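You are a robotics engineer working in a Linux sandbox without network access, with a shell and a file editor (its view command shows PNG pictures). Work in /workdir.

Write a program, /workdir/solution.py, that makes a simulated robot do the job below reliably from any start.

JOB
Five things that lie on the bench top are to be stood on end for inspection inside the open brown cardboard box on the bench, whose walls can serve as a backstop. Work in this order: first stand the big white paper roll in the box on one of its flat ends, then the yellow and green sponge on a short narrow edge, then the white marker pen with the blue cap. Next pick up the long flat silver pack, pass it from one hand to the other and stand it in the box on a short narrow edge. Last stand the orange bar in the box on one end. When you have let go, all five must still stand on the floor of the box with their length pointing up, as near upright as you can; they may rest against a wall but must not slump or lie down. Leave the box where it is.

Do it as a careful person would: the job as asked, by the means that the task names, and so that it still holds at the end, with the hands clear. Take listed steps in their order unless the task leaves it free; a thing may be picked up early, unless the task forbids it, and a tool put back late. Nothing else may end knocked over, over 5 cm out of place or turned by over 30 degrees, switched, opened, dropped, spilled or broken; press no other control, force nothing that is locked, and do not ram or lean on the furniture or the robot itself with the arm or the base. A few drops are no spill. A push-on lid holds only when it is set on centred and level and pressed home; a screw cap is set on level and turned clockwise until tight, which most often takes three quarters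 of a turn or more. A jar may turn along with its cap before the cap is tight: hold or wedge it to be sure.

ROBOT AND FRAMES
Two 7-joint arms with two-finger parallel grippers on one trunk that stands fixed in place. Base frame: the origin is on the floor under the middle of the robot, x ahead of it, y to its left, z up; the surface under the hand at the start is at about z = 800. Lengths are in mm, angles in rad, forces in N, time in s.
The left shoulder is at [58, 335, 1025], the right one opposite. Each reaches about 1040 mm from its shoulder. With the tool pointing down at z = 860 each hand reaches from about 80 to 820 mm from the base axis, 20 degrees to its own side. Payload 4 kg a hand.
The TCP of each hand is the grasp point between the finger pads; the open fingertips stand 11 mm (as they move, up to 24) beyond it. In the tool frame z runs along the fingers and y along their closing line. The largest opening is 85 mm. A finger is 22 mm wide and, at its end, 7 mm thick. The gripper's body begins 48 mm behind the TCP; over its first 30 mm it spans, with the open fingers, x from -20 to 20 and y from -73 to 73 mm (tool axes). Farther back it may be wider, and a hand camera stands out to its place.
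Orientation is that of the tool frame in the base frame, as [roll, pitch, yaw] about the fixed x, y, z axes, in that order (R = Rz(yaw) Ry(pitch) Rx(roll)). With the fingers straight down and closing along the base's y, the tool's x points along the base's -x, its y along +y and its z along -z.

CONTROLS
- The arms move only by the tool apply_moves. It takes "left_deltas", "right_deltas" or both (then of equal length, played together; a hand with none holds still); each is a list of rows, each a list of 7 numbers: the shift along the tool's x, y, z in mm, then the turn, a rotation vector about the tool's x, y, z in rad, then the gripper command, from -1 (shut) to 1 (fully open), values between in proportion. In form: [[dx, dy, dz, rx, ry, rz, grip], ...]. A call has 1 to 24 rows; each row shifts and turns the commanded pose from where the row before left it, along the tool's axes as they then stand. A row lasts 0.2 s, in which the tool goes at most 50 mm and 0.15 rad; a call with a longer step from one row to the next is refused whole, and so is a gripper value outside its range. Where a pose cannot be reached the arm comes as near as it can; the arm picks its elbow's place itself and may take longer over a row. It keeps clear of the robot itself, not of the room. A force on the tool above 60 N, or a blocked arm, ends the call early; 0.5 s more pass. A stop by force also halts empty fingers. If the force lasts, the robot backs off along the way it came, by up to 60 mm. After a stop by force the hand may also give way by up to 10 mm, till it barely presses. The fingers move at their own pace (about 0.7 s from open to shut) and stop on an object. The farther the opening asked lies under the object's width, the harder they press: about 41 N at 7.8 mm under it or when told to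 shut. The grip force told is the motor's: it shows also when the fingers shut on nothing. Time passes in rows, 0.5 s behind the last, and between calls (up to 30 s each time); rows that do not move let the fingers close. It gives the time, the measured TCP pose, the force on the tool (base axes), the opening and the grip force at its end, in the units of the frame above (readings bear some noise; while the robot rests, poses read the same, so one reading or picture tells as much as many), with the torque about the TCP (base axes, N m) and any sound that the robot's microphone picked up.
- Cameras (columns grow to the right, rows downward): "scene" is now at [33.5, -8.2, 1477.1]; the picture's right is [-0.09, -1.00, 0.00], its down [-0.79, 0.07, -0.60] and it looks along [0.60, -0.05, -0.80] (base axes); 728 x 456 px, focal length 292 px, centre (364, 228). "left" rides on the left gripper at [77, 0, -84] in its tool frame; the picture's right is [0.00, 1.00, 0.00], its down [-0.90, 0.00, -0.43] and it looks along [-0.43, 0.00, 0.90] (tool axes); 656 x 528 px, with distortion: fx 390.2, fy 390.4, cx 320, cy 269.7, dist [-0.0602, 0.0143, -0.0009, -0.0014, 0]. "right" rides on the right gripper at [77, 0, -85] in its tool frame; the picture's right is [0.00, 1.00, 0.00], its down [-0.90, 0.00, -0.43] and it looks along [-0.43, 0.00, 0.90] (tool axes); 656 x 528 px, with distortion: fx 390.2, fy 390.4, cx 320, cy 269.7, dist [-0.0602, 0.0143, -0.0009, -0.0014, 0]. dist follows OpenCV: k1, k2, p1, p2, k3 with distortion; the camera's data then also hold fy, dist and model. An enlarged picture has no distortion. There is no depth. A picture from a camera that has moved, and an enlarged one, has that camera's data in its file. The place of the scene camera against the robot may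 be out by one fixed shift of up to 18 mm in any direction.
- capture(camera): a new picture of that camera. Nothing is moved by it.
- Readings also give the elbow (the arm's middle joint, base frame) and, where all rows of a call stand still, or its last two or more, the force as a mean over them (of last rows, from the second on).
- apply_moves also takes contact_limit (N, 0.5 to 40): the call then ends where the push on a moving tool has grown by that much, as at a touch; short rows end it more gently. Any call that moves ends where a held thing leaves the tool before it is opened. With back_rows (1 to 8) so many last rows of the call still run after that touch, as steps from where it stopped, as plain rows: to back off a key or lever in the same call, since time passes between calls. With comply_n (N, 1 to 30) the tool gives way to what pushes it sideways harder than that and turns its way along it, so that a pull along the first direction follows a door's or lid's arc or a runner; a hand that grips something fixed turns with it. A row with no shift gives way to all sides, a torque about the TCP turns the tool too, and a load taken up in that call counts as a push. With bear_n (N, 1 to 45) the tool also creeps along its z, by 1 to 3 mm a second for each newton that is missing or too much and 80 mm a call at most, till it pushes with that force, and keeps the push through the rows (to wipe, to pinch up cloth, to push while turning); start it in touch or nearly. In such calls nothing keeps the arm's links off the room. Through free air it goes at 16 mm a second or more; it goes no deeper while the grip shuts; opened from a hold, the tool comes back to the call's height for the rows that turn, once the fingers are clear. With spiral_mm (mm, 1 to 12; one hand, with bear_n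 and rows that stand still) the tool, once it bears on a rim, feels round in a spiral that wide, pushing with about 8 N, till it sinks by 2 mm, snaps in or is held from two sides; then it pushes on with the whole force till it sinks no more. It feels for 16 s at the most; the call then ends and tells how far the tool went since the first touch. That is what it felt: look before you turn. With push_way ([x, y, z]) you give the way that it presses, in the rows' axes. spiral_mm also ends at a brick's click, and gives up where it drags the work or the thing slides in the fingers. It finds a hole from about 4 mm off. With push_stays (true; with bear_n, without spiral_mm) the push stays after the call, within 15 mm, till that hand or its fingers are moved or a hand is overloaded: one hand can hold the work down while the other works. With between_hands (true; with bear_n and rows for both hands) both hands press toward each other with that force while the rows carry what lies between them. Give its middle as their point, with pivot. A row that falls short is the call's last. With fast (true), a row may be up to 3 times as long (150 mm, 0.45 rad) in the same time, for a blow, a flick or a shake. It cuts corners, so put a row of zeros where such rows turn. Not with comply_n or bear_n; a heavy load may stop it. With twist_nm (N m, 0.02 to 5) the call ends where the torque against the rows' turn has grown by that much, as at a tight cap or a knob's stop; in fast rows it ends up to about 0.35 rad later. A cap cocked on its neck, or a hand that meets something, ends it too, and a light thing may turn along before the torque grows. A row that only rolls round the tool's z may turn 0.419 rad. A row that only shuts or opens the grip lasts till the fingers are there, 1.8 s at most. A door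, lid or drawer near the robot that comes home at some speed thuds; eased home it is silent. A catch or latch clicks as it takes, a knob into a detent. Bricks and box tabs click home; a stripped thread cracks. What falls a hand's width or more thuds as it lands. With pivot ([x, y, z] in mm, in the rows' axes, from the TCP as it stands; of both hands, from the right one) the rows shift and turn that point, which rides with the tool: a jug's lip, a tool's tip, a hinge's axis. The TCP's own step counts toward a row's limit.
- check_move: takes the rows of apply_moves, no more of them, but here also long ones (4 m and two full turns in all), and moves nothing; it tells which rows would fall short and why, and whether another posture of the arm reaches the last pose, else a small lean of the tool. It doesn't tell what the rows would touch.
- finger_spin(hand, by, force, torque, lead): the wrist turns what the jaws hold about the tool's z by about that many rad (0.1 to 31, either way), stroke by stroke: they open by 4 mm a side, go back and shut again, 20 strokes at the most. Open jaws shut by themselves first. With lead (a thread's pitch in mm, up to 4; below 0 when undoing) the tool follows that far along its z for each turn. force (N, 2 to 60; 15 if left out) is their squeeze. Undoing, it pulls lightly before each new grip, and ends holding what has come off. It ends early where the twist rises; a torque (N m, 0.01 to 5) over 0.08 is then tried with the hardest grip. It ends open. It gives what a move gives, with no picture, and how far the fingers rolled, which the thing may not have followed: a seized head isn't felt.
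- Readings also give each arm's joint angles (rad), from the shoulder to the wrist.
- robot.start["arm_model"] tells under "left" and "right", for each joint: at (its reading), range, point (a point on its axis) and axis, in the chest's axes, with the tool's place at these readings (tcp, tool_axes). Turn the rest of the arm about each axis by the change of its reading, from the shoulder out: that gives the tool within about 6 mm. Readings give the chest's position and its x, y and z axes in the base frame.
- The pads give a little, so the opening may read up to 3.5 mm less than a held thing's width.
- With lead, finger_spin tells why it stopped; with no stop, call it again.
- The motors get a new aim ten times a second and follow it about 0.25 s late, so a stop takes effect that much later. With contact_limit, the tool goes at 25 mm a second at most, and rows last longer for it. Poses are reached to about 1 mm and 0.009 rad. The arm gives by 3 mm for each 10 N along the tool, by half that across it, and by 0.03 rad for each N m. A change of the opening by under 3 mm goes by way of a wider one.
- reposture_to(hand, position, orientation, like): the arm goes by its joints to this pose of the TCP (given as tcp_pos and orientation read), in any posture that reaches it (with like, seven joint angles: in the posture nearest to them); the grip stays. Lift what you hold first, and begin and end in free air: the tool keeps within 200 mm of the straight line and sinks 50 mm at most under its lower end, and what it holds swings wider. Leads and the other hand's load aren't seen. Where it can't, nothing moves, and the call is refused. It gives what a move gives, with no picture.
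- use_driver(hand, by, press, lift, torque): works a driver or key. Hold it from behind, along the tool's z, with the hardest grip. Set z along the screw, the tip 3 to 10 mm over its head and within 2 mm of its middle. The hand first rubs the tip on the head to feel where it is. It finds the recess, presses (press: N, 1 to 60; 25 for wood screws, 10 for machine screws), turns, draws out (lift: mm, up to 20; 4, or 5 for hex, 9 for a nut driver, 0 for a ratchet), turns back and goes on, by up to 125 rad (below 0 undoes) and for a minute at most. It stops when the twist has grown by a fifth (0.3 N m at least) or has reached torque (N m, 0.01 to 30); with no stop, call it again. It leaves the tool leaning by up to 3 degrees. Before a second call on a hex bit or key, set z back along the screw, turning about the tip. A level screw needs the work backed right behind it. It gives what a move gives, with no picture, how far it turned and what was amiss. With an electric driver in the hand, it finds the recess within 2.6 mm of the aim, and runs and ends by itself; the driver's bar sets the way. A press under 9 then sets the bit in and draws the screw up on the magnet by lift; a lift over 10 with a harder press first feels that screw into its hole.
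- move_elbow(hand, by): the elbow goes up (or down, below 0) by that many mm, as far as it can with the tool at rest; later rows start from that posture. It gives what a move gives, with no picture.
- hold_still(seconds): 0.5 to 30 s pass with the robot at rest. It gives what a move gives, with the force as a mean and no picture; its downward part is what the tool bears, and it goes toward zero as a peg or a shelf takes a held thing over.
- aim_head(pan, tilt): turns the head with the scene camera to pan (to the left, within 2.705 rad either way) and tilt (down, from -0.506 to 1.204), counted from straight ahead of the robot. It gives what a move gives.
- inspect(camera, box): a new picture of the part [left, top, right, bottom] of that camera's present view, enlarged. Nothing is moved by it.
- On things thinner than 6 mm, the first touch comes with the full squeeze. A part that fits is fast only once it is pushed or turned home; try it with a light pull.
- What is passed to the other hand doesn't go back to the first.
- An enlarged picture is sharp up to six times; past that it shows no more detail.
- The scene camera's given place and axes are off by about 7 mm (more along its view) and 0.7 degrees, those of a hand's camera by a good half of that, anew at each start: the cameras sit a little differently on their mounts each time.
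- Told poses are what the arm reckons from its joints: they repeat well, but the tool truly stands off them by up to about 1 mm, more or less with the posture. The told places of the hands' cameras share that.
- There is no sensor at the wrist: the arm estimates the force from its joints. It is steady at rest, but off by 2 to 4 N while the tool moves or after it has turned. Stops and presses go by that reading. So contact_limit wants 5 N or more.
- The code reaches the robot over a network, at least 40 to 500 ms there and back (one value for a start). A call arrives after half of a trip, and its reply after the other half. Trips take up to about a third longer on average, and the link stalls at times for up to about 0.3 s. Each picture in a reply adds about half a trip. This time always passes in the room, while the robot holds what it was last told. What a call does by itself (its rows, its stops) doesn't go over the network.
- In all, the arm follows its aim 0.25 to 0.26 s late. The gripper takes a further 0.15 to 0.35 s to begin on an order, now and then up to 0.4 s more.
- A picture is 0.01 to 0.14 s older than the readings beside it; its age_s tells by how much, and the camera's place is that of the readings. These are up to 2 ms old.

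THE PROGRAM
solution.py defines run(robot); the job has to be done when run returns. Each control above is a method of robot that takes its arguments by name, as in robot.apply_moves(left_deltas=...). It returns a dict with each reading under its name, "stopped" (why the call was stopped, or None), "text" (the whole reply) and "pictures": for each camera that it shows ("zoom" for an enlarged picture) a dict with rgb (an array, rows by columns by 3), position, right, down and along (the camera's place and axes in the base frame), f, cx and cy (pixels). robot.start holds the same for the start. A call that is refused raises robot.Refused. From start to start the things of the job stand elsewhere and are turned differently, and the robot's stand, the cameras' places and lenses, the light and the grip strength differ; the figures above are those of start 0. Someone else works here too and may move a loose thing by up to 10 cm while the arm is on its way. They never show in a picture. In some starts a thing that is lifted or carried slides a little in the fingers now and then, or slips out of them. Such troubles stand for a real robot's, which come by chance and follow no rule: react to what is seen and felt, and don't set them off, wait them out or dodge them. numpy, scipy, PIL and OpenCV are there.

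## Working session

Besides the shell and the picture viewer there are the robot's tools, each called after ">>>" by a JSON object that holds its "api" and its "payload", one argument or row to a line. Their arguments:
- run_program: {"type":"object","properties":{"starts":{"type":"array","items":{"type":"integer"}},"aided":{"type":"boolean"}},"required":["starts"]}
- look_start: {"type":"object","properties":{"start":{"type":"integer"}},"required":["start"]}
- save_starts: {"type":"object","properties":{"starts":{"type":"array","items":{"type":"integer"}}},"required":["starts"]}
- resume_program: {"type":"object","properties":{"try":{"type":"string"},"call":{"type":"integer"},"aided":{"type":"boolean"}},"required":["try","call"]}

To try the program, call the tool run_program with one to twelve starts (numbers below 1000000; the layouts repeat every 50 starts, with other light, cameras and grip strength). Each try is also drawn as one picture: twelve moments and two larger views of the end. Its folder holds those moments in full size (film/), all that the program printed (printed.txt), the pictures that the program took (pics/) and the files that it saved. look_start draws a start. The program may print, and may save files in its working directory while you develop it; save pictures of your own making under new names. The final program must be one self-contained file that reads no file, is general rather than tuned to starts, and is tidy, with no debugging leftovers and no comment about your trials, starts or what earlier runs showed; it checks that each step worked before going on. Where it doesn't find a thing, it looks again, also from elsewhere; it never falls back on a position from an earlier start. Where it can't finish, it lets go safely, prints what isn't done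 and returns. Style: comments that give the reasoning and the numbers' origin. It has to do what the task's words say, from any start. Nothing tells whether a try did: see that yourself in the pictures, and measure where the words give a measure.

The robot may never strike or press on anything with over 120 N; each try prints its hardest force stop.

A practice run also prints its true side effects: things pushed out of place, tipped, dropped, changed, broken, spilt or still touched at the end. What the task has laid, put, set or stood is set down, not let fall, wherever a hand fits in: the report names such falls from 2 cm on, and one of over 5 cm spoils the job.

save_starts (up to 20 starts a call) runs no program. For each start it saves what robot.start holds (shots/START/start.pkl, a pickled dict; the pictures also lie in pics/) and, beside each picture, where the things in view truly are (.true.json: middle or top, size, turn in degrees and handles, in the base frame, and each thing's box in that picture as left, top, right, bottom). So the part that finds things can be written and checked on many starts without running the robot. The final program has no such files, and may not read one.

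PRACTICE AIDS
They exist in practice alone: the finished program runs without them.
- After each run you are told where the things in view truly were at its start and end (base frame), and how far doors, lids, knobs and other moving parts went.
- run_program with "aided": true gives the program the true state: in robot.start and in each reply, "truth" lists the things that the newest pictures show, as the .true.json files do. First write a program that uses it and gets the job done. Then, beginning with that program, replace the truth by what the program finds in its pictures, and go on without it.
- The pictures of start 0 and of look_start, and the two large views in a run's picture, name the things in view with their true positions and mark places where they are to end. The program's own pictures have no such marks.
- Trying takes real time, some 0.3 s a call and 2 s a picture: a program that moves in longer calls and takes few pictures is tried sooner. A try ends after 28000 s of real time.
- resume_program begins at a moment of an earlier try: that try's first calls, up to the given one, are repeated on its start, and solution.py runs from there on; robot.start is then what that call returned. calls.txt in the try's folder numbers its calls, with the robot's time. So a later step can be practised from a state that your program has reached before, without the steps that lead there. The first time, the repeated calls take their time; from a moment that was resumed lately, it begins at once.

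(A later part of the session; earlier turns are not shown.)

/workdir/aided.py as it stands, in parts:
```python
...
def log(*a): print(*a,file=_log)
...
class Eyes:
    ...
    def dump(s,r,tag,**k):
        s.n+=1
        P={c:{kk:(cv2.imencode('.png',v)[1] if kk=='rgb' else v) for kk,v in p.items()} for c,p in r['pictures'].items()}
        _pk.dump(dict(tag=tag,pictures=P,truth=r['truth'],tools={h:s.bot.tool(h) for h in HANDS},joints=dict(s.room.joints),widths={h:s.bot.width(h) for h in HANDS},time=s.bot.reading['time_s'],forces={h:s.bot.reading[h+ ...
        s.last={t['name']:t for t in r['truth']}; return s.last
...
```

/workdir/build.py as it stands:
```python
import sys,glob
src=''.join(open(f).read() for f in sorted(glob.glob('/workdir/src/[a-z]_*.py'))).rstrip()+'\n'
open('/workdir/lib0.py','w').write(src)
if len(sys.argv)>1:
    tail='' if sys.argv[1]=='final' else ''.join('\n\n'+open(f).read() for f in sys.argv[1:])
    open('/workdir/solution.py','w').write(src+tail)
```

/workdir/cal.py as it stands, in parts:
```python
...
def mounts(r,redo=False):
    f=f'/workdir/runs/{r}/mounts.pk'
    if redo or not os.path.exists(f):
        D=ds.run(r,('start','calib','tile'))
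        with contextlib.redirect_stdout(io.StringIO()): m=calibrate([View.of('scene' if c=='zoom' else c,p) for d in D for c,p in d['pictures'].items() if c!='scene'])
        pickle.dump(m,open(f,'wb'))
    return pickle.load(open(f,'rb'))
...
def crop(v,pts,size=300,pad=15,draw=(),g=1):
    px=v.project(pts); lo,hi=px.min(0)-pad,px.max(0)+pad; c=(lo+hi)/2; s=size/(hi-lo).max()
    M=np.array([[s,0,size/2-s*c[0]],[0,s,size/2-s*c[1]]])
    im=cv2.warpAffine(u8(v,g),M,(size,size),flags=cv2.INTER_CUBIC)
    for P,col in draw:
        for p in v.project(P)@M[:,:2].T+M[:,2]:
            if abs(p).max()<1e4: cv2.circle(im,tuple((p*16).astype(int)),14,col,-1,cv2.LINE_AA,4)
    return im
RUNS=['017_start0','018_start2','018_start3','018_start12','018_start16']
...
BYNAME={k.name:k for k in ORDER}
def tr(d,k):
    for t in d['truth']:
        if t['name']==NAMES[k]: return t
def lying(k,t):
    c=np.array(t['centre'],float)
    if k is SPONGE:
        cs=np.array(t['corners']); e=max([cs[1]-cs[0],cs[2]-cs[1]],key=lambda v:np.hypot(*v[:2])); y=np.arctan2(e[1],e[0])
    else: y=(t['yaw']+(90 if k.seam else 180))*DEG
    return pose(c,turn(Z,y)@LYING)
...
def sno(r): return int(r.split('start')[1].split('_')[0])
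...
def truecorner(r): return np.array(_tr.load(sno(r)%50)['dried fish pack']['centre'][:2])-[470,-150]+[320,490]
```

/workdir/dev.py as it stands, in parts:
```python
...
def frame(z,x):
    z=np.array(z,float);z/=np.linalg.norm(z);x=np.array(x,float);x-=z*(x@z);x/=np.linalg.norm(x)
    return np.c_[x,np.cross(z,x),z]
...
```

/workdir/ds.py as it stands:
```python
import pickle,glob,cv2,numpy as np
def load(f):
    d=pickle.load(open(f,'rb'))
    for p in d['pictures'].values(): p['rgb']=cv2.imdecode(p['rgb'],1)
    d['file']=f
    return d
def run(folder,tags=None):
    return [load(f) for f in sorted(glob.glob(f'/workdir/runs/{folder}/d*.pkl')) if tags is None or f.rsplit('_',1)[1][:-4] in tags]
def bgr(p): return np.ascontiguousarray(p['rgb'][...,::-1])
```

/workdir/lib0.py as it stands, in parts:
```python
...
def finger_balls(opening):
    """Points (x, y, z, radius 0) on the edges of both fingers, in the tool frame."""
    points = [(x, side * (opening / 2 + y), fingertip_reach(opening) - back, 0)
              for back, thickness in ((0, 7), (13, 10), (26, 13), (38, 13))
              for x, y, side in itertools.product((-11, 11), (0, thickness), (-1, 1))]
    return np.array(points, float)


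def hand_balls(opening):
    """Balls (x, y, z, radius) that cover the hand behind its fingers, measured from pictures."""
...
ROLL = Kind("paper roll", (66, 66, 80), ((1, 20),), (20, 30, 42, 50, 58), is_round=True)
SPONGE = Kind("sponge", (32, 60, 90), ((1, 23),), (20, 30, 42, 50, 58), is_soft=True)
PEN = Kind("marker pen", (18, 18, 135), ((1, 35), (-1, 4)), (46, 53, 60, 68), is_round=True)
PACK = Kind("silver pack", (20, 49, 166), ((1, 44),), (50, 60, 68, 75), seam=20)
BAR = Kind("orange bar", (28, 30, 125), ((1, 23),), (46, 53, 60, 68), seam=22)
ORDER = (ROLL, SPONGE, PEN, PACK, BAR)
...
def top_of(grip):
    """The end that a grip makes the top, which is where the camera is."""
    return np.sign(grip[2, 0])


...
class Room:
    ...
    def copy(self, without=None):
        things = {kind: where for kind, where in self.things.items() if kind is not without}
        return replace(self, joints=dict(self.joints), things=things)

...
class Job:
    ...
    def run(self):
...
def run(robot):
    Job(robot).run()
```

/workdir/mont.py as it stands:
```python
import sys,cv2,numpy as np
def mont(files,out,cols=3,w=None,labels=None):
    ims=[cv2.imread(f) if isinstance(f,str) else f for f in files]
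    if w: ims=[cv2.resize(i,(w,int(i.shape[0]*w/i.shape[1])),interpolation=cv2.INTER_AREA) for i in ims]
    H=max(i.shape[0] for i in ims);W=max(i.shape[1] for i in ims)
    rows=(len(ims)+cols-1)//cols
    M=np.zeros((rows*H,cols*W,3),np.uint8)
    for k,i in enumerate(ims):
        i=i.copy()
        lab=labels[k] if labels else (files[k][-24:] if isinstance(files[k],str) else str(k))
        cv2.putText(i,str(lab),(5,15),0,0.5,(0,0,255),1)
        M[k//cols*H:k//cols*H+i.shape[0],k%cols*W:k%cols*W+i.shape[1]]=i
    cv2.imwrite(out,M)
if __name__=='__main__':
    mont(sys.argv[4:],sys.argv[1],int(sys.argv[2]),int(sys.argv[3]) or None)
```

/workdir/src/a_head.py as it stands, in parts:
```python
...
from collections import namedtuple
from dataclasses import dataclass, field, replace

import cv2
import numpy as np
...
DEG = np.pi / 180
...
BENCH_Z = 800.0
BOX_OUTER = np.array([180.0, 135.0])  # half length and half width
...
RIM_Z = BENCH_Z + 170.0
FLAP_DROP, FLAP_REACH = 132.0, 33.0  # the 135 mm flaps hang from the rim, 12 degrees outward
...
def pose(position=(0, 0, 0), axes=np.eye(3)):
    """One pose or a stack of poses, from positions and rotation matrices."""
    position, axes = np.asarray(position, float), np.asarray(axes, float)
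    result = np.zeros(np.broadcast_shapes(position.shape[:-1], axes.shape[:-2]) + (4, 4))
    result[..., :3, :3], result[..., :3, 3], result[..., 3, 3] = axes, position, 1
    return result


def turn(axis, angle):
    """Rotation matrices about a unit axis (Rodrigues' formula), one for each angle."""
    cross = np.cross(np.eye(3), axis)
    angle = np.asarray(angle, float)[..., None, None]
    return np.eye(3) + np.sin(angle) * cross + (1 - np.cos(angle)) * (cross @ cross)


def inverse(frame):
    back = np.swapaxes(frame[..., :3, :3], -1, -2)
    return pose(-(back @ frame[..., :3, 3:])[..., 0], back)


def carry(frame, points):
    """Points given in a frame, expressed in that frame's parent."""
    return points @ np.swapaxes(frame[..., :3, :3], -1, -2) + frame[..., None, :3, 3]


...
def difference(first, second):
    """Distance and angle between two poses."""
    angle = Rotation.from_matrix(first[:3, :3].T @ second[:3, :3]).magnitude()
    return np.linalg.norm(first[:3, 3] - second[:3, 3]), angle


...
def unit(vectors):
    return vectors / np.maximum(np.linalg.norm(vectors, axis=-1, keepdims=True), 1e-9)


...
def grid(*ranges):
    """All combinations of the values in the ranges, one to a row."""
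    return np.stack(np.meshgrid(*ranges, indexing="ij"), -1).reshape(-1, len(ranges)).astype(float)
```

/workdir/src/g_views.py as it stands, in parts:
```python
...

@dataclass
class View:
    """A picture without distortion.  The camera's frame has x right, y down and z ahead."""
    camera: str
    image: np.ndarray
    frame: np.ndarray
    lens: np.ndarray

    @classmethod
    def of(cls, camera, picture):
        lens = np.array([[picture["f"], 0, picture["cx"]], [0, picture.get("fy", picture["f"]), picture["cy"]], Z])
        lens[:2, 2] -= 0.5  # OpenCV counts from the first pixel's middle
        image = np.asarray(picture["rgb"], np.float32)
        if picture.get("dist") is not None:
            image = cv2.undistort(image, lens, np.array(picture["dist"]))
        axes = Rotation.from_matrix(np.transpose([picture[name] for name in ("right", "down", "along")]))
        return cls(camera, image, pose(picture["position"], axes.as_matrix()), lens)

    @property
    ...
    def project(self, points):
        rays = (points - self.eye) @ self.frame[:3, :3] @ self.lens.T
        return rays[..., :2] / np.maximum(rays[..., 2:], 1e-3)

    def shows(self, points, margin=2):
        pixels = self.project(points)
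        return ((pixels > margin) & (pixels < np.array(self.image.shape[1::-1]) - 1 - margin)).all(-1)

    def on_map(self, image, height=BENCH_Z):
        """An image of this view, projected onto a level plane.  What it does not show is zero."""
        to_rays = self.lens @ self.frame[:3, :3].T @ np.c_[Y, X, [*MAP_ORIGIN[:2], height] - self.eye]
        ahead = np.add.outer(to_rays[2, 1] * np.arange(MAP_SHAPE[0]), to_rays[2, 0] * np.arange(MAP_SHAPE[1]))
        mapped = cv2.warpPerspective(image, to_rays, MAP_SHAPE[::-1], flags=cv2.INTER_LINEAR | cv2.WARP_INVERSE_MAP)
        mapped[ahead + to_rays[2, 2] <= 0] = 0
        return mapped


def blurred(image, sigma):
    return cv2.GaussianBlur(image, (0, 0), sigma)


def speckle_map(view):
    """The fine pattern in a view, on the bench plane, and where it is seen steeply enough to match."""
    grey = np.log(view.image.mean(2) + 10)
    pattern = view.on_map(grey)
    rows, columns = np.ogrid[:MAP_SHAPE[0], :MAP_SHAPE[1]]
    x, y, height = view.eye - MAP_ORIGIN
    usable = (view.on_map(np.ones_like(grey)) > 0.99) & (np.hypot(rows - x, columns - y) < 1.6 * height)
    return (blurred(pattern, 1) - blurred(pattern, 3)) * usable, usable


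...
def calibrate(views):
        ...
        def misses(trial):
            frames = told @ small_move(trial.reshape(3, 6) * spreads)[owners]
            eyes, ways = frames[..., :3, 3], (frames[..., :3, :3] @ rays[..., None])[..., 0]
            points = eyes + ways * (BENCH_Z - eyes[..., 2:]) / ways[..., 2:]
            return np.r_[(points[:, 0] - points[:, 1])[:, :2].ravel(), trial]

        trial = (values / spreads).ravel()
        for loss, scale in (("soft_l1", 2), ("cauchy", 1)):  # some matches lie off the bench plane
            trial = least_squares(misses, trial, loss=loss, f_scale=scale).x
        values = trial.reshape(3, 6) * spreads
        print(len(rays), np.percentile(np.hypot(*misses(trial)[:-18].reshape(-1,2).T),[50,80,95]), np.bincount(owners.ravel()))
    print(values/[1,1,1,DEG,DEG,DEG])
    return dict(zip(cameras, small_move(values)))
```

View /workdir/v/a.png

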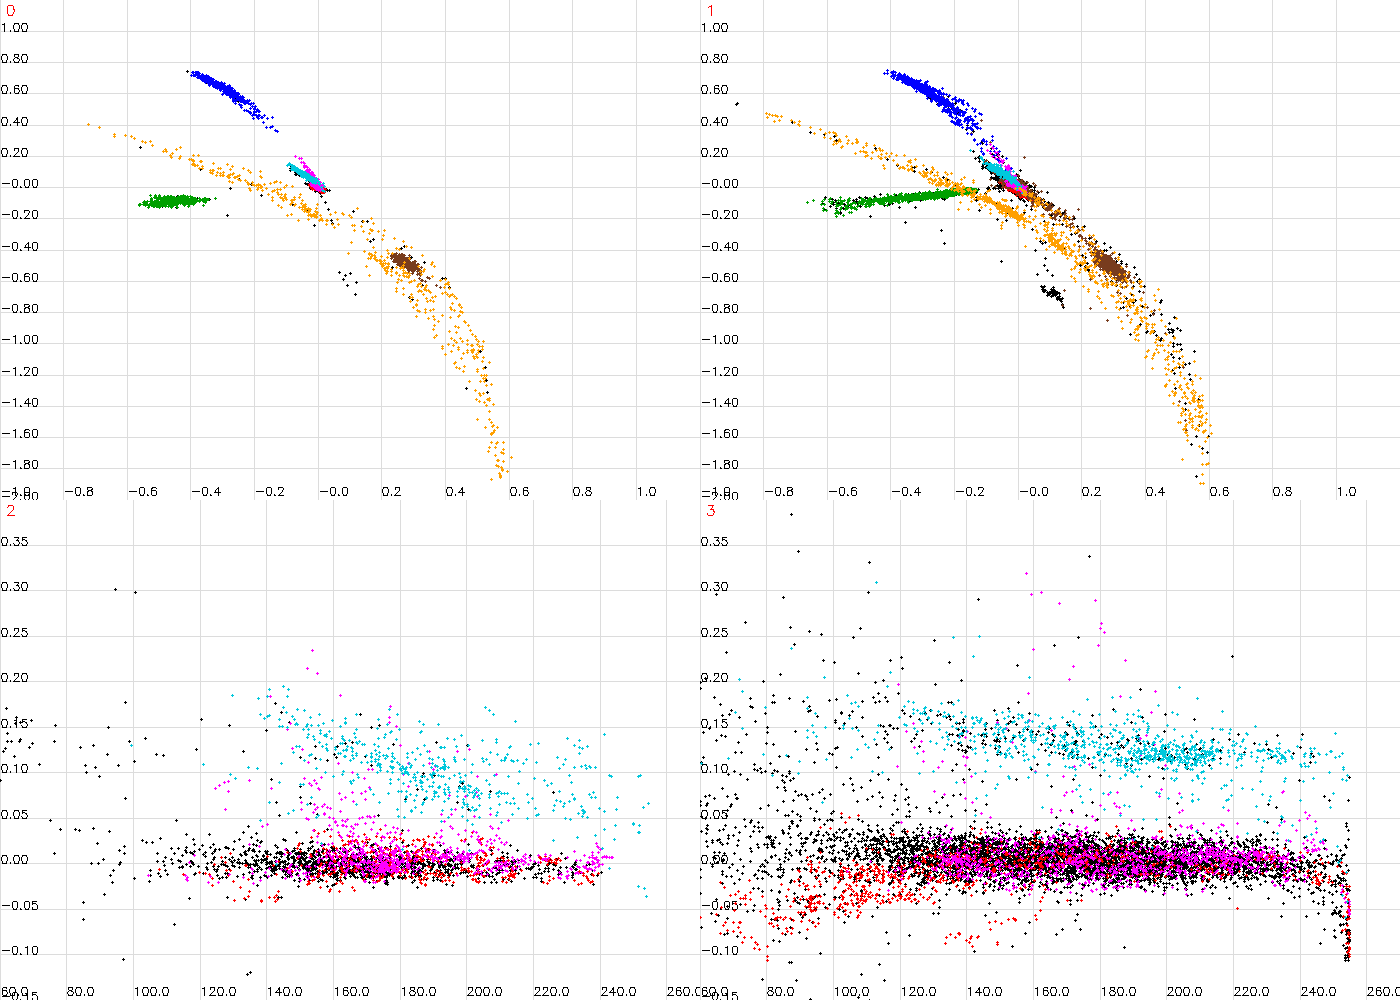

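```bash
cd /workdir && python3 - <<'EOF'
s=open('src/g_views.py').read()
s=s.replace('''        print(len(rays), np.percentile(np.hypot(*misses(trial)[:-18].reshape(-1,2).T),[50,80,95]), np.bincount(owners.ravel()))
    print(values/[1,1,1,DEG,DEG,DEG])
''','')
s=s.replace('''    lens: np.ndarray

''','''    lens: np.ndarray
    white: np.ndarray = 1.0  # the colour that this camera gives to grey
    hidden: tuple = ()  # clouds of points that span whatever is known to block the view

''',1)
s=s.replace('''    def on_map(self''','''    def point_at(self, pixel, height):
        """The point at this height that a pixel shows."""
        ray = self.frame[:3, :3] @ np.linalg.solve(self.lens, [*pixel, 1])
        return self.eye + ray * (height - self.eye[2]) / min(ray[2], -1e-3)

    def scale(self, points):
        """Pixels to the mm at the points."""
        return self.lens[0, 0] / np.maximum((points - self.eye) @ self.frame[:3, 2], 1)

    @cached_property
    def tones(self):
        """Logarithms of brightness, of red over green and of blue over yellow."""
        glare = np.clip((self.image.max(2, keepdims=True) - 245) / 10, 0, 1)  # white that is burnt out has no cast
        red, green, blue = cv2.split(np.log(self.image / (self.white + glare * (1 - self.white)) + 8))
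        return np.dstack([(red + green + blue) / 3, red - green, blue - (red + green) / 2]).astype(np.float32)

    @cached_property
    def colours(self):
        """For each pixel, the number of the nearest colour in the palette."""
        tint = blurred(self.tones[..., 1:], 1)
        distances = []
        for pale, deep in np.array(list(PALETTE.values()), np.float32):
            depth = np.clip((tint - pale) @ (deep - pale) / np.sum((deep - pale) ** 2), 0, 1)
            distances.append(((tint - pale - depth[..., None] * (deep - pale)) ** 2).sum(2))
        return np.argmin(distances, 0)

    @cached_property
    def clear(self):
        """One where nothing is known to block the view, else zero."""
        mask = (self.image.max(2) > 0).astype(np.float32)
        for points in self.hidden:
            ahead = points[self.scale(points) < 20]
            if len(ahead):
                cv2.fillConvexPoly(mask, cv2.convexHull(self.project(ahead).astype(np.int32)), 0)
        return cv2.erode(mask, disc(2), borderValue=0)

    def on_map(self''',1)
s=s.replace('''

@dataclass
class View:''','''
# Each colour's pale and deep tone as the logarithms of (red over green, blue over yellow),
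# measured in pictures in which the bench top was set to grey.
PALETTE = {"grey": ((0, 0), (0.02, -0.06)),
           "silver": ((-0.04, 0.08), (-0.08, 0.17)),
           "blue": ((-0.17, 0.38), (-0.4, 0.75)),
           "teal": ((-0.45, 0.2), (-0.8, 0.47)),
           "green": ((-0.22, -0.04), (-0.6, -0.12)),
           "yellow": ((0.07, -0.55), (0.14, -0.8)),
           "brown": ((0.22, -0.4), (0.35, -0.6)),
           "orange": ((0.42, -0.95), (0.58, -1.8)),
           "red": ((0.6, -0.3), (1.4, -0.8))}


@dataclass
class View:''',1)
s=s.replace('''def speckle_map(''','''def disc(radius):
    size = 2 * int(np.clip(round(radius), 1, 25)) + 1
    return cv2.getStructuringElement(cv2.MORPH_ELLIPSE, (size, size))


def speckle_map(''',1)
open('src/g_views.py','w').write(s)
h=open('src/a_head.py').read()
h=h.replace("from dataclasses import dataclass, field, replace\n","from dataclasses import dataclass, field, replace\nfrom functools import cached_property\n")
open('src/a_head.py','w').write(h)
EOF
cat > src/h_fit.py <<'EOF'
# ------------------------------------------------------------------------------------------
# Fitting outlines to pictures
# ------------------------------------------------------------------------------------------

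# A model is a list of convex parts, each given by points on it and by its colours.
Part = namedtuple("Part", "points colours")


def loft(colours, corner, *sections):
    """A part from its sections (z, half thickness, half width), with rounded corners."""
    ways = turn(Z, (np.arange(32) + 0.5) * np.pi / 16)[:, :2, 0]
    rings = []
    for z, *half in sections:
        radius = min(corner, *half)
        rings.append(np.c_[np.sign(ways) * (np.array(half) - radius) + radius * ways, np.full(len(ways), z)])
    return Part(np.concatenate(rings), colours)


def mirrored(*sections):
    return [(side * z, *half) for side in (-1, 1) for z, *half in sections]


def wrapper(kind, colours, corner, belly, fin):
    """A body that is full up to z = belly and runs out into a flat fin from z = fin on."""
    x, y, z = kind.half
    return [loft(colours, corner, *mirrored((belly, x, y), ((belly + fin) / 2, 0.7 * x, y), (fin, 1, y))),
            loft(colours, 0, *mirrored((z - 0.6, 0.3, y)))]


def carton_model():
    parts = [grid([-BOX_OUTER[0], BOX_OUTER[0]], [-BOX_OUTER[1], BOX_OUTER[1]], [0, RIM_Z - BENCH_Z])]
    for quarter in range(4):
        depth, span = BOX_OUTER[quarter % 2], BOX_OUTER[1 - quarter % 2] - 2
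        profile = [(1, 0), (3, -3), (FLAP_REACH - 2, -FLAP_DROP - 2), (FLAP_REACH - 6, -FLAP_DROP - 3)]
        flap = [(depth + out, y, RIM_Z - BENCH_Z + up) for out, up in profile for y in (-span, span)]
        parts.append(flap @ turn(Z, quarter * np.pi / 2).T)
    return [Part(points, ("brown",)) for points in parts]


# All shapes are measured in enlarged pictures.
CARTON = carton_model()
MODELS = {ROLL: [loft(("grey",), 33, *mirrored((40, 33, 33)))],
          SPONGE: [loft(("green", "yellow"), 2, *mirrored((38, 16, 30), (43, 16, 28), (45, 15, 23)))],
          PEN: [loft(("blue",), 9, (-67.5, 7.5, 7.5), (-65, 9, 9), (-19, 9, 9)),
                loft(("grey",), 9, (-19, 8.4, 8.4), (59, 8.4, 8.4)),
                loft(("blue",), 9, (59, 8.4, 8.4), (67.5, 8.4, 8.4))],
          PACK: wrapper(PACK, ("silver",), 6, 58, 72),
          BAR: wrapper(BAR, ("orange", "teal"), 6, 37, 51)}


def likeness(view, colours, scale):
    """How much each pixel looks like a part of these colours, from 0 to 1.

    Print and glints up to 5 mm wide are closed over.  White things have the bench's colour and
    are told from it by having no specks, which darken the bench by about a seventh.
    """
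    wanted = np.isin(view.colours, [list(PALETTE).index(colour) for colour in colours]).astype(np.float32)
    if "grey" not in colours:
        return cv2.morphologyEx(cv2.morphologyEx(wanted, cv2.MORPH_OPEN, disc(1)), cv2.MORPH_CLOSE, disc(2.5 * scale))
    specks = cv2.morphologyEx(blurred(view.tones[..., 0], max(0.8, 0.4 * scale)), cv2.MORPH_BLACKHAT, disc(3 * scale))
    return wanted * np.clip(1.3 - blurred(np.minimum(specks, 0.15), 1.5 * scale) / 0.05, 0, 1)


class Match:
    """Measures how well a model's outline fits a view."""

    def __init__(self, view, model, near):
        self.view, self.model, self.scale = view, model, view.scale(near)
        self.layers = {colours: np.dstack([view.tones * np.float32([1, 2, 2]), likeness(view, colours, self.scale)])
                       for colours in {part.colours for part in model}}
        self.softened = {}

    def outline(self, where, count):
        """For each part: points on its visible outline, and a step of one pixel outward from each.

        Both are in the model's frame, so they hold for nearby poses too.
        """
        view = self.view
        eye, ahead = carry(inverse(where), view.eye[None])[0], view.frame[:3, 2] @ where[:3, :3]
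        axis = unit(-eye)  # hulls are taken on a plane that faces the eye
        side = unit(np.cross(axis, np.eye(3)[abs(axis).argmin()]))
        plane = np.array([side, np.cross(axis, side)])

        def flat(points):
            return ((points - eye) @ plane.T / np.maximum((points - eye) @ axis, 1)[:, None]).astype(np.float32)

        hulls = [part.points[cv2.convexHull(flat(part.points), returnPoints=False)[:, 0]] for part in self.model]
        edges = [np.linalg.norm(np.roll(flat(hull), -1, 0) - flat(hull), axis=1) for hull in hulls]
        spacing = sum(edge.sum() for edge in edges) / count
        ranges = [np.linalg.norm(hull.mean(0) - eye) for hull in hulls]
        outlines = []
        for i, (part, hull, edge) in enumerate(zip(self.model, hulls, edges)):
            places = np.interp(np.arange(0, edge.sum(), spacing), np.r_[0, edge.cumsum()], np.arange(len(hull) + 1))
            first, second = hull[places.astype(int) % len(hull)], hull[(places.astype(int) + 1) % len(hull)]
            points = first + places[:, None] % 1 * (second - first)
            steps = unit(np.cross(second - eye, first - eye)) * abs((points - eye) @ ahead)[:, None] / view.lens[0, 0]
            shown = np.ones(len(points), bool)
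            for j, other in enumerate(self.model):
                if j != i and (ranges[j] < ranges[i] or other.colours == part.colours):
                    border = flat(hulls[j])
                    shown &= [cv2.pointPolygonTest(border, tuple(map(float, point)), False) < 0
                              for point in flat(points + 0.5 * steps)]
            if shown.any():
                outlines.append((part.colours, points[shown], steps[shown]))
        return outlines

    def rate(self, poses, outline, width):
        """For each pose, three means over the outline, comparing `width` pixels in and out.

        They are: how much more the inside looks like the model than the outside does; how strong
        an edge of any kind there is; and how much of the outline is in view.
        """
        terms = []
        for colours, points, steps in outline:
            if (colours, width) not in self.softened:
                self.softened[colours, width] = blurred(self.layers[colours], width / 2)
            sides = [self.view.project(carry(poses, points + sign * width * steps)).astype(np.float32)
                     for sign in (-1, 1)]
            inner, outer = (cv2.remap(self.softened[colours, width], pixels, None, cv2.INTER_LINEAR) for pixels in sides)
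            shown = np.prod([cv2.remap(self.view.clear, pixels, None, cv2.INTER_LINEAR) for pixels in sides], 0)
            change = (inner - outer) * shown[..., None]
            edge = np.linalg.norm(cv2.blur(change[..., :3], (7, 1)), axis=2)  # specks average out along an edge
            terms.append([change[..., 3], edge / (edge + 0.25), shown])
        return np.concatenate(terms, 2).mean(2)

    def refine(self, where, moves, spreads):
        """The best pose near a given one, by the cross-entropy method.

        `moves` turns rows of numbers into poses in the base frame; `spreads` are their likely sizes.
        """
        random = np.random.default_rng(0)
        mean, spread = np.zeros(len(spreads)), np.diag(spreads)
        for width in np.repeat([max(5 * self.scale, 4), max(2.5 * self.scale, 3), 2.5, 1.5], 3):
            outline = self.outline(moves(mean), 240)
            trials = mean + random.normal(size=(400, len(mean))) @ spread.T
            alike, edge, _ = self.rate(moves(trials), outline, min(width, 14))
            scores = alike + edge - 0.004 * ((trials / spreads) ** 2).sum(1)
            best = trials[np.argsort(-scores)[:30]]
            mean, spread = best.mean(0), np.linalg.cholesky(2 * np.cov(best.T) + 1e-4 * np.diag(spreads) ** 2)
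        return moves(mean)

    def quality(self, where):
        """How well the visible part of the outline fits (1 is perfect), and how large that part is."""
        alike, _, shown = self.rate(where[None], self.outline(where, 240), max(3 * self.scale, 3))[:, 0]
        return alike / max(shown, 0.01), shown


def level_moves(where):
    """Poses as a function of shifts along x and y and a turn about the vertical."""
    return lambda values: pose(where[:3, 3] + values * [1, 1, 0], turn(Z, values[..., 2]) @ where[:3, :3])


def grip_moves(tool, grip):
    """Poses of a held thing as it slides between the pads and turns about their middle."""
    return lambda values: tool @ pose(values[..., :2] @ [X, Z] + 8 * Z, turn(Y, values[..., 2])) @ pose(-8 * Z) @ inverse(grip)


def finger_clouds(tool, opening):
    """Points that span each finger and its links."""
    fingers, links = finger_balls(opening)[:, :3], hand_balls(opening)
    links = links[(links[:, 3] <= 10) & (links[:, 2] > -95) & (abs(links[:, 0]) < 20)]
    links = (links[:, None, :3] + links[:, None, 3:] * np.r_[np.eye(3), -np.eye(3)]).reshape(-1, 3)
    return tuple(carry(tool, points[points[:, 1] * side > 0]) for points in (fingers, links) for side in (-1, 1))


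EOF
python3 build.py && cat >> cal.py <<'EOF'
def whites(r):
    f=f'/workdir/runs/{r}/white.pk'
    if not os.path.exists(f):
        m=mounts(r); W={}; c=truecorner(r)
        for d in ds.run(r,('start','calib','tile')):
            for cam in d['pictures']:
                v=view(d,m,cam); P=grid(np.arange(c[0]+20,c[0]+250,10),np.arange(-450,400,10),[800]); P=P[v.shows(P,4)]; p=v.project(P).round().astype(int)
                W.setdefault(v.camera,[]).append(blurred(v.image,1)[p[:,1],p[:,0]])
        for k in W:
            a=np.concatenate(W[k]); a=a[(a.max(1)<245)&(a.min(1)>100)]; W[k]=np.median(a/a.mean(1,keepdims=True),0)
        pickle.dump(W,open(f,'wb'))
    return pickle.load(open(f,'rb'))
def V(r,d,c=None):
    v=view(d,mounts(r),c); v.white=whites(r)[v.camera]
    if v.camera!='scene': v.hidden=finger_clouds(d['tools'][v.camera],d['widths'][v.camera])
    return v
def opts(m,w,n=120): return carry(w,np.concatenate([o[1] for o in m.outline(w,n)]))
def show(m,w,size=300,other=None,g=1):
    P=opts(m,w); v=m.view; px=v.project(P).round().astype(int).clip(0,np.array(v.image.shape[1::-1])-1); cl=v.clear[px[:,1],px[:,0]]>0
    return crop(v,P[v.shows(P)] if v.shows(P).any() else P,size,15,([(opts(m,other),(255,0,0))] if other is not None else [])+[(P[cl],(0,255,0)),(P[~cl],(0,0,255))],g)
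EOF
cat > f1.py <<'EOF'
# hover fits against truth
from cal import *
import mont
rng=np.random.default_rng(1); R={}; ims=[]; L=[]
for r in RUNS:
    for d in ds.run(r,('follow',)):
        k=BYNAME[d['kind']]; t=tr(d,k)
        if not t or t['centre'][2]>835 or (len(sys.argv)>1 and k.name[-4:].strip() not in sys.argv[1:]): continue
        w=lying(k,t); v=V(r,d)
        if difference(w,d['guess'])[0]>20: continue
        near=np.linalg.norm(d['tools'][d['hand']][:3,3]-w[:3,3])<110
        g=level_moves(w)(rng.normal(size=3)*[4,4,4*DEG]); t0=time.time()
        m=Match(v,MODELS[k],g[:3,3]); f=m.refine(g,level_moves(g),np.array([7,7,7*DEG])); q=m.quality(f)
        e=inverse(w)@f; s=np.sign(carry(inverse(w),v.eye[None])[0,2]); err=[e[1,3],e[2,3]*s,np.arcsin(e[1,2])/DEG]
        R.setdefault((k.name,near),[]).append([*err,*q,time.time()-t0])
        if max(np.abs(err))>3 or q[0]<.35: ims.append(show(m,f,240,w)); L.append(f'{r[-7:]} {np.array(err)} {q[0]:.2f}')
for k,a in R.items():
    a=np.array(a); print(k,len(a),'mean',a.mean(0)[:3],'sd',a.std(0)[:3],'max',abs(a).max(0)[:3],'q %.2f min %.2f vis %.2f t %.2f'%(a[:,3].mean(),a[:,3].min(),a[:,4].min(),a[:,5].mean()))
print(len(ims))
if ims: mont.mont(ims[:24],'v/a.png',8,None,L)
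EOF
python3 f1.py
```

```text
('paper roll', np.False_) 17 mean [-0.4 -0.8  0.9] sd [1.1 1.3 1.5] max [2.7 4.2 3.9] q 0.64 min 0.53 vis 1.00 t 0.58
('paper roll', np.True_) 17 mean [-0.1  0.3  0.6] sd [0.9 1.9 1.2] max [1.6 4.  2.8] q 0.66 min 0.51 vis 1.00 t 0.60
('sponge', np.False_) 18 mean [-0.3  1.4 -0.5] sd [1.6 1.1 0.8] max [2.8 3.1 2.4] q 0.73 min 0.64 vis 1.00 t 0.56
('sponge', np.True_) 18 mean [ 0.   2.1 -0.2] sd [1.8 1.4 0.8] max [2.8 4.1 2. ] q 0.77 min 0.65 vis 1.00 t 0.57
('marker pen', np.False_) 22 mean [1.  0.5 0.2] sd [0.9 1.1 0.4] max [2.8 2.8 1.1] q 0.76 min 0.62 vis 1.00 t 0.64
('marker pen', np.True_) 20 mean [1.1 0.6 0.2] sd [0.7 1.1 0.4] max [2.9 2.4 1.2] q 0.75 min 0.65 vis 1.00 t 0.70
('silver pack', np.False_) 16 mean [-0.2  2.5  0.2] sd [0.6 1.  0.2] max [1.3 4.6 0.6] q 0.87 min 0.79 vis 1.00 t 0.51
('silver pack', np.True_) 16 mean [-0.2  3.8  0.1] sd [0.7 2.1 0.2] max [1.3 8.2 0.4] q 0.87 min 0.81 vis 1.00 t 0.49
('orange bar', np.False_) 16 mean [-0.1  0.1  0.1] sd [0.7 1.  0.2] max [1.6 2.4 0.5] q 0.75 min 0.63 vis 1.00 t 0.46
('orange bar', np.True_) 16 mean [-0.   0.1  0.2] sd [0.7 1.  0.3] max [1.3 2.3 0.7] q 0.78 min 0.70 vis 1.00 t 0.48
29
```

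View /workdir/v/a.png

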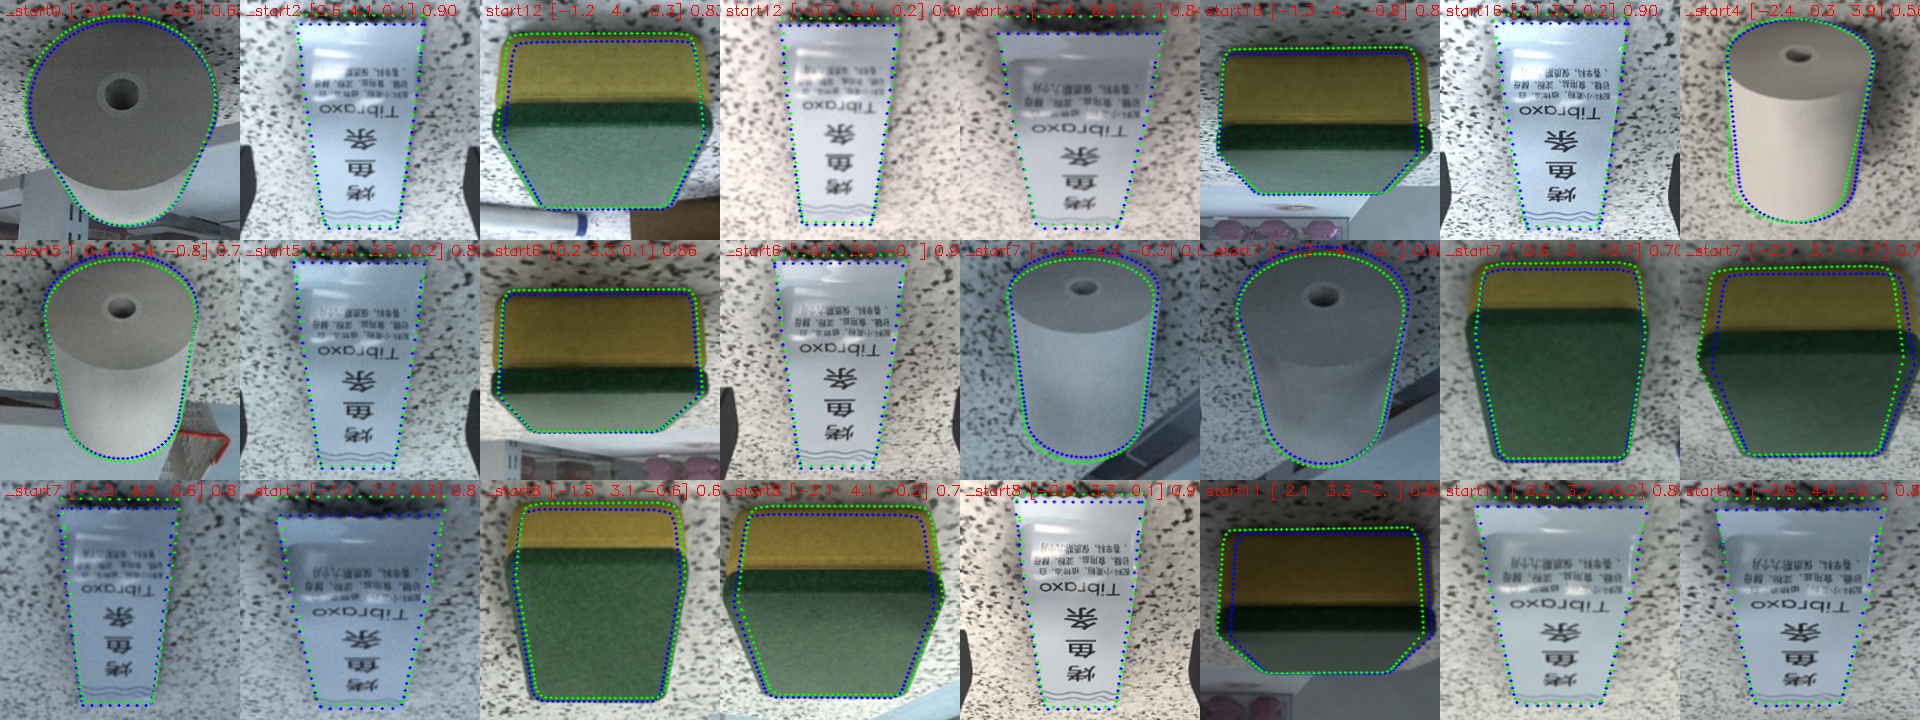

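```bash
cd /workdir && cat > f2.py <<'EOF'
from cal import *
import lib0
def sponge(x,y,z,c,e): return [loft(("green","yellow"),e,*mirrored((z-c,x,y),(z-.3*c,x,y-.3*c),(z,x-.5,y-c)))]
def roll(r,z): return [loft(("grey",),r,*mirrored((z,r,r)))]
def pen(rc,rb,z0,z1,z2,z3,t): return [loft(("blue",),12,(z0,rc-t,rc-t),(z0+2.5,rc,rc),(z1,rc,rc)),loft(("grey",),12,(z1,rb,rb),(z2,rb,rb)),loft(("blue",),12,(z2,rb,rb),(z3,rb,rb))]
def wrap(col): return lambda x,y,z,c,b,f,mid,yf: [loft(col,c,*mirrored((b,x,y),((b+f)/2,mid/10*x,y),(f,1,y))),loft(col,0,*mirrored((z,.3,yf)))]
J={'sponge':(SPONGE,sponge,[16,31,46,7,2]),'roll':(ROLL,roll,[33,40]),'pen':(PEN,pen,[9,8.4,-67.5,-19,59,67.5,1.5]),'pack':(PACK,wrap(("silver",)),[10,24.5,82.4,6,58,72,7,24.5]),'bar':(BAR,wrap(("orange","teal")),[14,15,62,6,37,51,7,15])}
for n in sys.argv[1:]:
    k,f,p=J[n]; M=[]
    for r in RUNS:
        for d in ds.run(r,('follow','start','calib')):
            t=tr(d,k)
            if not t or t['centre'][2]>835 or d.get('kind',k.name)!=k.name: continue
            w=lying(k,t)
            for cam in d['pictures']:
                if cam=='scene': continue
                v=V(r,d,cam)
                if not v.shows(carry(w,k.outline())).all() or (d['tag']!='follow' and len(M)%2): continue
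                m=Match(v,MODELS[k],w[:3,3]); w=m.refine(w,level_moves(w),np.array([.5,.5,.5*DEG])); M.append((m,w))
    def sc(p):
        o=[]
        for m,w in M:
            m.model=f(*p); a,e,_=m.rate(w[None],m.outline(w,200),1.5)[:,0]; o.append(e+.3*a)
        return np.mean(o)
    p=np.array(p,float); best=sc(p); print(n,len(M),best)
    for step in (1,1,.5,.3):
        for i in range(len(p)):
            for s in (step,-step):
                for _ in range(4):
                    q=p.copy(); q[i]+=s; v=sc(q)
                    if v>best: best,p=v,q
                    else: break
    print(n,p,best,flush=True)
EOF
export OMP_NUM_THREADS=1; (python3 f2.py sponge pen roll > v/o1 2>&1 &  python3 f2.py pack bar > v/o2 2>&1; wait); cat v/o1 v/o2; free -g | head -2
```

```text
sponge 37 0.6954399
sponge [16.  32.  45.5  5.8  1.5] 0.80170727
pen 45 0.75636154
pen [  9.    8.1 -66.7 -20.1  59.4  67.8   1.2] 0.7706889
roll 35 0.36032918
roll [34.  40.3] 0.4766257
pack 33 0.6061998
pack [11.  24.5 82.9  4.5 53.7 74.5  5.5 25.5] 0.67947924
bar 33 0.95825225
bar [11.  15.  62.   8.  36.7 52.3  6.8 15.5] 0.9926348
               total        used        free      shared  buff/cache   available
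Mem:               3           0           3           0           0           3
```

```bash
cd /workdir && python3 - <<'EOF'
s=open('src/h_fit.py').read()
s=s.replace('SPONGE: [loft(("green", "yellow"), 2, *mirrored((38, 16, 30), (43, 16, 28), (45, 15, 23)))]','SPONGE: [loft(("green", "yellow"), 2, *mirrored((40, 16, 32), (44.3, 16, 30), (46, 15.5, 26)))]')
s=s.replace("scores = alike + edge - 0.004","scores = alike + EW * edge - 0.004")
s=s.replace("class Match:","EW=2\nclass Match:")
open('src/h_fit.py','w').write(s)
EOF
python3 build.py; cat > f3.py <<'EOF'
# in-hand fits against truth
from cal import *
import mont,lib0
rng=np.random.default_rng(1)
def held(k):
    out=[]
    for r in RUNS:
        if r=='017_start0' and k is BAR or r.startswith('018') and k is BAR and 0: continue
        for d in ds.run(r,('held',)):
            t=tr(d,k)
            if d['kind']!=k.name or not t: continue
            tool=d['tools'][d['hand']]; w=tool@inverse(d['grip']); c=np.array(t['centre'],float)
            if np.linalg.norm(c-w[:3,3])>25: continue
            cands=[0.]
            if k.seam or (k.is_round and abs(w[2,2])>.9):
                want=abs(np.cos(t['tilt']*DEG)) if k.seam else abs(np.sin(t['tilt']*DEG))
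                a=np.arange(-12,12,.05)*DEG; e=abs(np.arcsin(abs((w[:3,:3]@turn(Y,a))[:,2,2]).clip(0,1))-np.arcsin(want))
                cands=[a[i] for i in range(1,len(a)-1) if e[i]<=e[i-1] and e[i]<=e[i+1]] or [0.]
            zone='low' if abs(w[2,2])>.9 and c[2]<940 else 'entry' if abs(w[2,2])>.9 else 'level'
            out.append((r,d,tool,[pose(c,w[:3,:3]@turn(Y,a)) for a in cands],w,zone))
    return out
def err(f,T,top):
    E=[]
    for w in T:
        e=inverse(w)@f; E.append([e[0,3],e[2,3]*top,np.arcsin(e[0,2])/DEG*top])
    i=np.argmin([abs(e[2]) for e in E]); return E[i],T[i]
if __name__=='__main__':
  R={}; ims=[]; L=[]
  for n in sys.argv[2:]:
    k=[k for k in ORDER if n in k.name][0]
    for r,d,tool,T,w,zone in held(k):
        v=V(r,d); grip=inverse(pose(T[0][:3,3],w[:3,:3]))@tool; top=top_of(grip)
        grip=inverse(grip_moves(tool,grip)(rng.normal(size=3)*[2,2,2*DEG]))@tool
        m=Match(v,MODELS[k],tool[:3,3]); f=m.refine(tool@inverse(grip),grip_moves(tool,grip),np.array([4,4,4*DEG])); q=m.quality(f)
        e,tw=err(f,T,top); R.setdefault((k.name,zone),[]).append([*e,*q])
        if max(np.abs(e)*[1,1,2])>float(sys.argv[1]): ims.append(show(m,f,240,tw)); L.append(f'{sno(r)} {np.array(e)} {q[0]:.2f}')
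  for k,a in R.items():
    a=np.array(a); print(k,len(a),'mean',a.mean(0)[:3],'sd',a.std(0)[:3],'max',abs(a).max(0)[:3],'q %.2f min %.2f vis %.2f'%(a[:,3].mean(),a[:,3].min(),a[:,4].min()))
  print(len(ims)); I=np.linspace(0,len(ims)-1,min(len(ims),16)).astype(int)
  if ims: mont.mont([ims[i] for i in I],f'v/{sys.argv[2]}.png',8,None,[L[i] for i in I])
EOF
export OMP_NUM_THREADS=1; (python3 f3.py 3 bar pen > v/o1 2>&1 &  python3 f3.py 3 pack > v/o2 2>&1;  python3 f3.py 3 roll sponge > v/o3 2>&1; wait); cat v/o1 v/o2 v/o3; python3 mont.py v/a.png 1 0 v/bar.png v/pack.png v/roll.png
```

```text
('orange bar', 'level') 17 mean [-3.5 -5.3  0.4] sd [2.1 5.4 1.6] max [ 8.2 16.8  3.8] q 0.74 min 0.38 vis 0.59
('orange bar', 'entry') 24 mean [-4.6 -4.9  0.6] sd [4.7 5.2 2.3] max [18.6 17.5  6.1] q 0.60 min 0.43 vis 0.58
('orange bar', 'low') 35 mean [-6.8 -4.6  3.2] sd [6.5 7.1 5. ] max [20.9 24.8 13.6] q 0.65 min 0.48 vis 0.59
('marker pen', 'level') 20 mean [-3.3 -3.8 -0.1] sd [3.8 3.3 3.6] max [14.7 11.6  9.8] q 0.76 min 0.69 vis 0.51
('marker pen', 'entry') 16 mean [-3.7 -2.3  1.3] sd [4.2 4.1 4.8] max [13.1 10.5 12.9] q 0.66 min 0.32 vis 0.51
('marker pen', 'low') 27 mean [-4.1 -2.   1.7] sd [4.4 5.1 5.7] max [13.8 10.8 14.4] q 0.64 min 0.23 vis 0.49
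106
('silver pack', 'level') 46 mean [ 1.1  2.4 -0.3] sd [2.3 1.9 2.3] max [10.7  6.7  8.6] q 0.76 min 0.26 vis 0.74
('silver pack', 'entry') 15 mean [-0.7  3.4  0.4] sd [3.8 2.5 0.6] max [14.1 11.6  1.1] q 0.60 min 0.22 vis 0.78
('silver pack', 'low') 26 mean [-2.1  2.2  0.7] sd [5.6 1.8 1.5] max [16.5  7.9  6.8] q 0.57 min 0.41 vis 0.78
44
('paper roll', 'level') 17 mean [-1.2  1.4  2.2] sd [3.6 2.9 5.1] max [12.6  5.  17.4] q 0.65 min 0.20 vis 0.51
('paper roll', 'entry') 20 mean [-0.2  1.1  0.6] sd [2.2 3.3 3.9] max [ 4.4 11.4  7.4] q 0.82 min 0.51 vis 0.46
('paper roll', 'low') 32 mean [-0.4  1.9  0.9] sd [3.2 3.  5.1] max [11.9 12.1 17.1] q 0.90 min 0.50 vis 0.44
('sponge', 'level') 19 mean [-5.  -8.8 -2.3] sd [1.9 3.6 2.6] max [ 9.2 16.3  7.3] q 0.88 min 0.76 vis 0.59
('sponge', 'low') 33 mean [-5.3 -7.4  0.9] sd [5.4 4.6 4.4] max [15.  16.4  8.2] q 0.84 min 0.57 vis 0.48
('sponge', 'entry') 21 mean [-2.6 -5.5 -1.1] sd [2.6 4.7 2.5] max [10.1 15.3  4.7] q 0.88 min 0.80 vis 0.54
127
```

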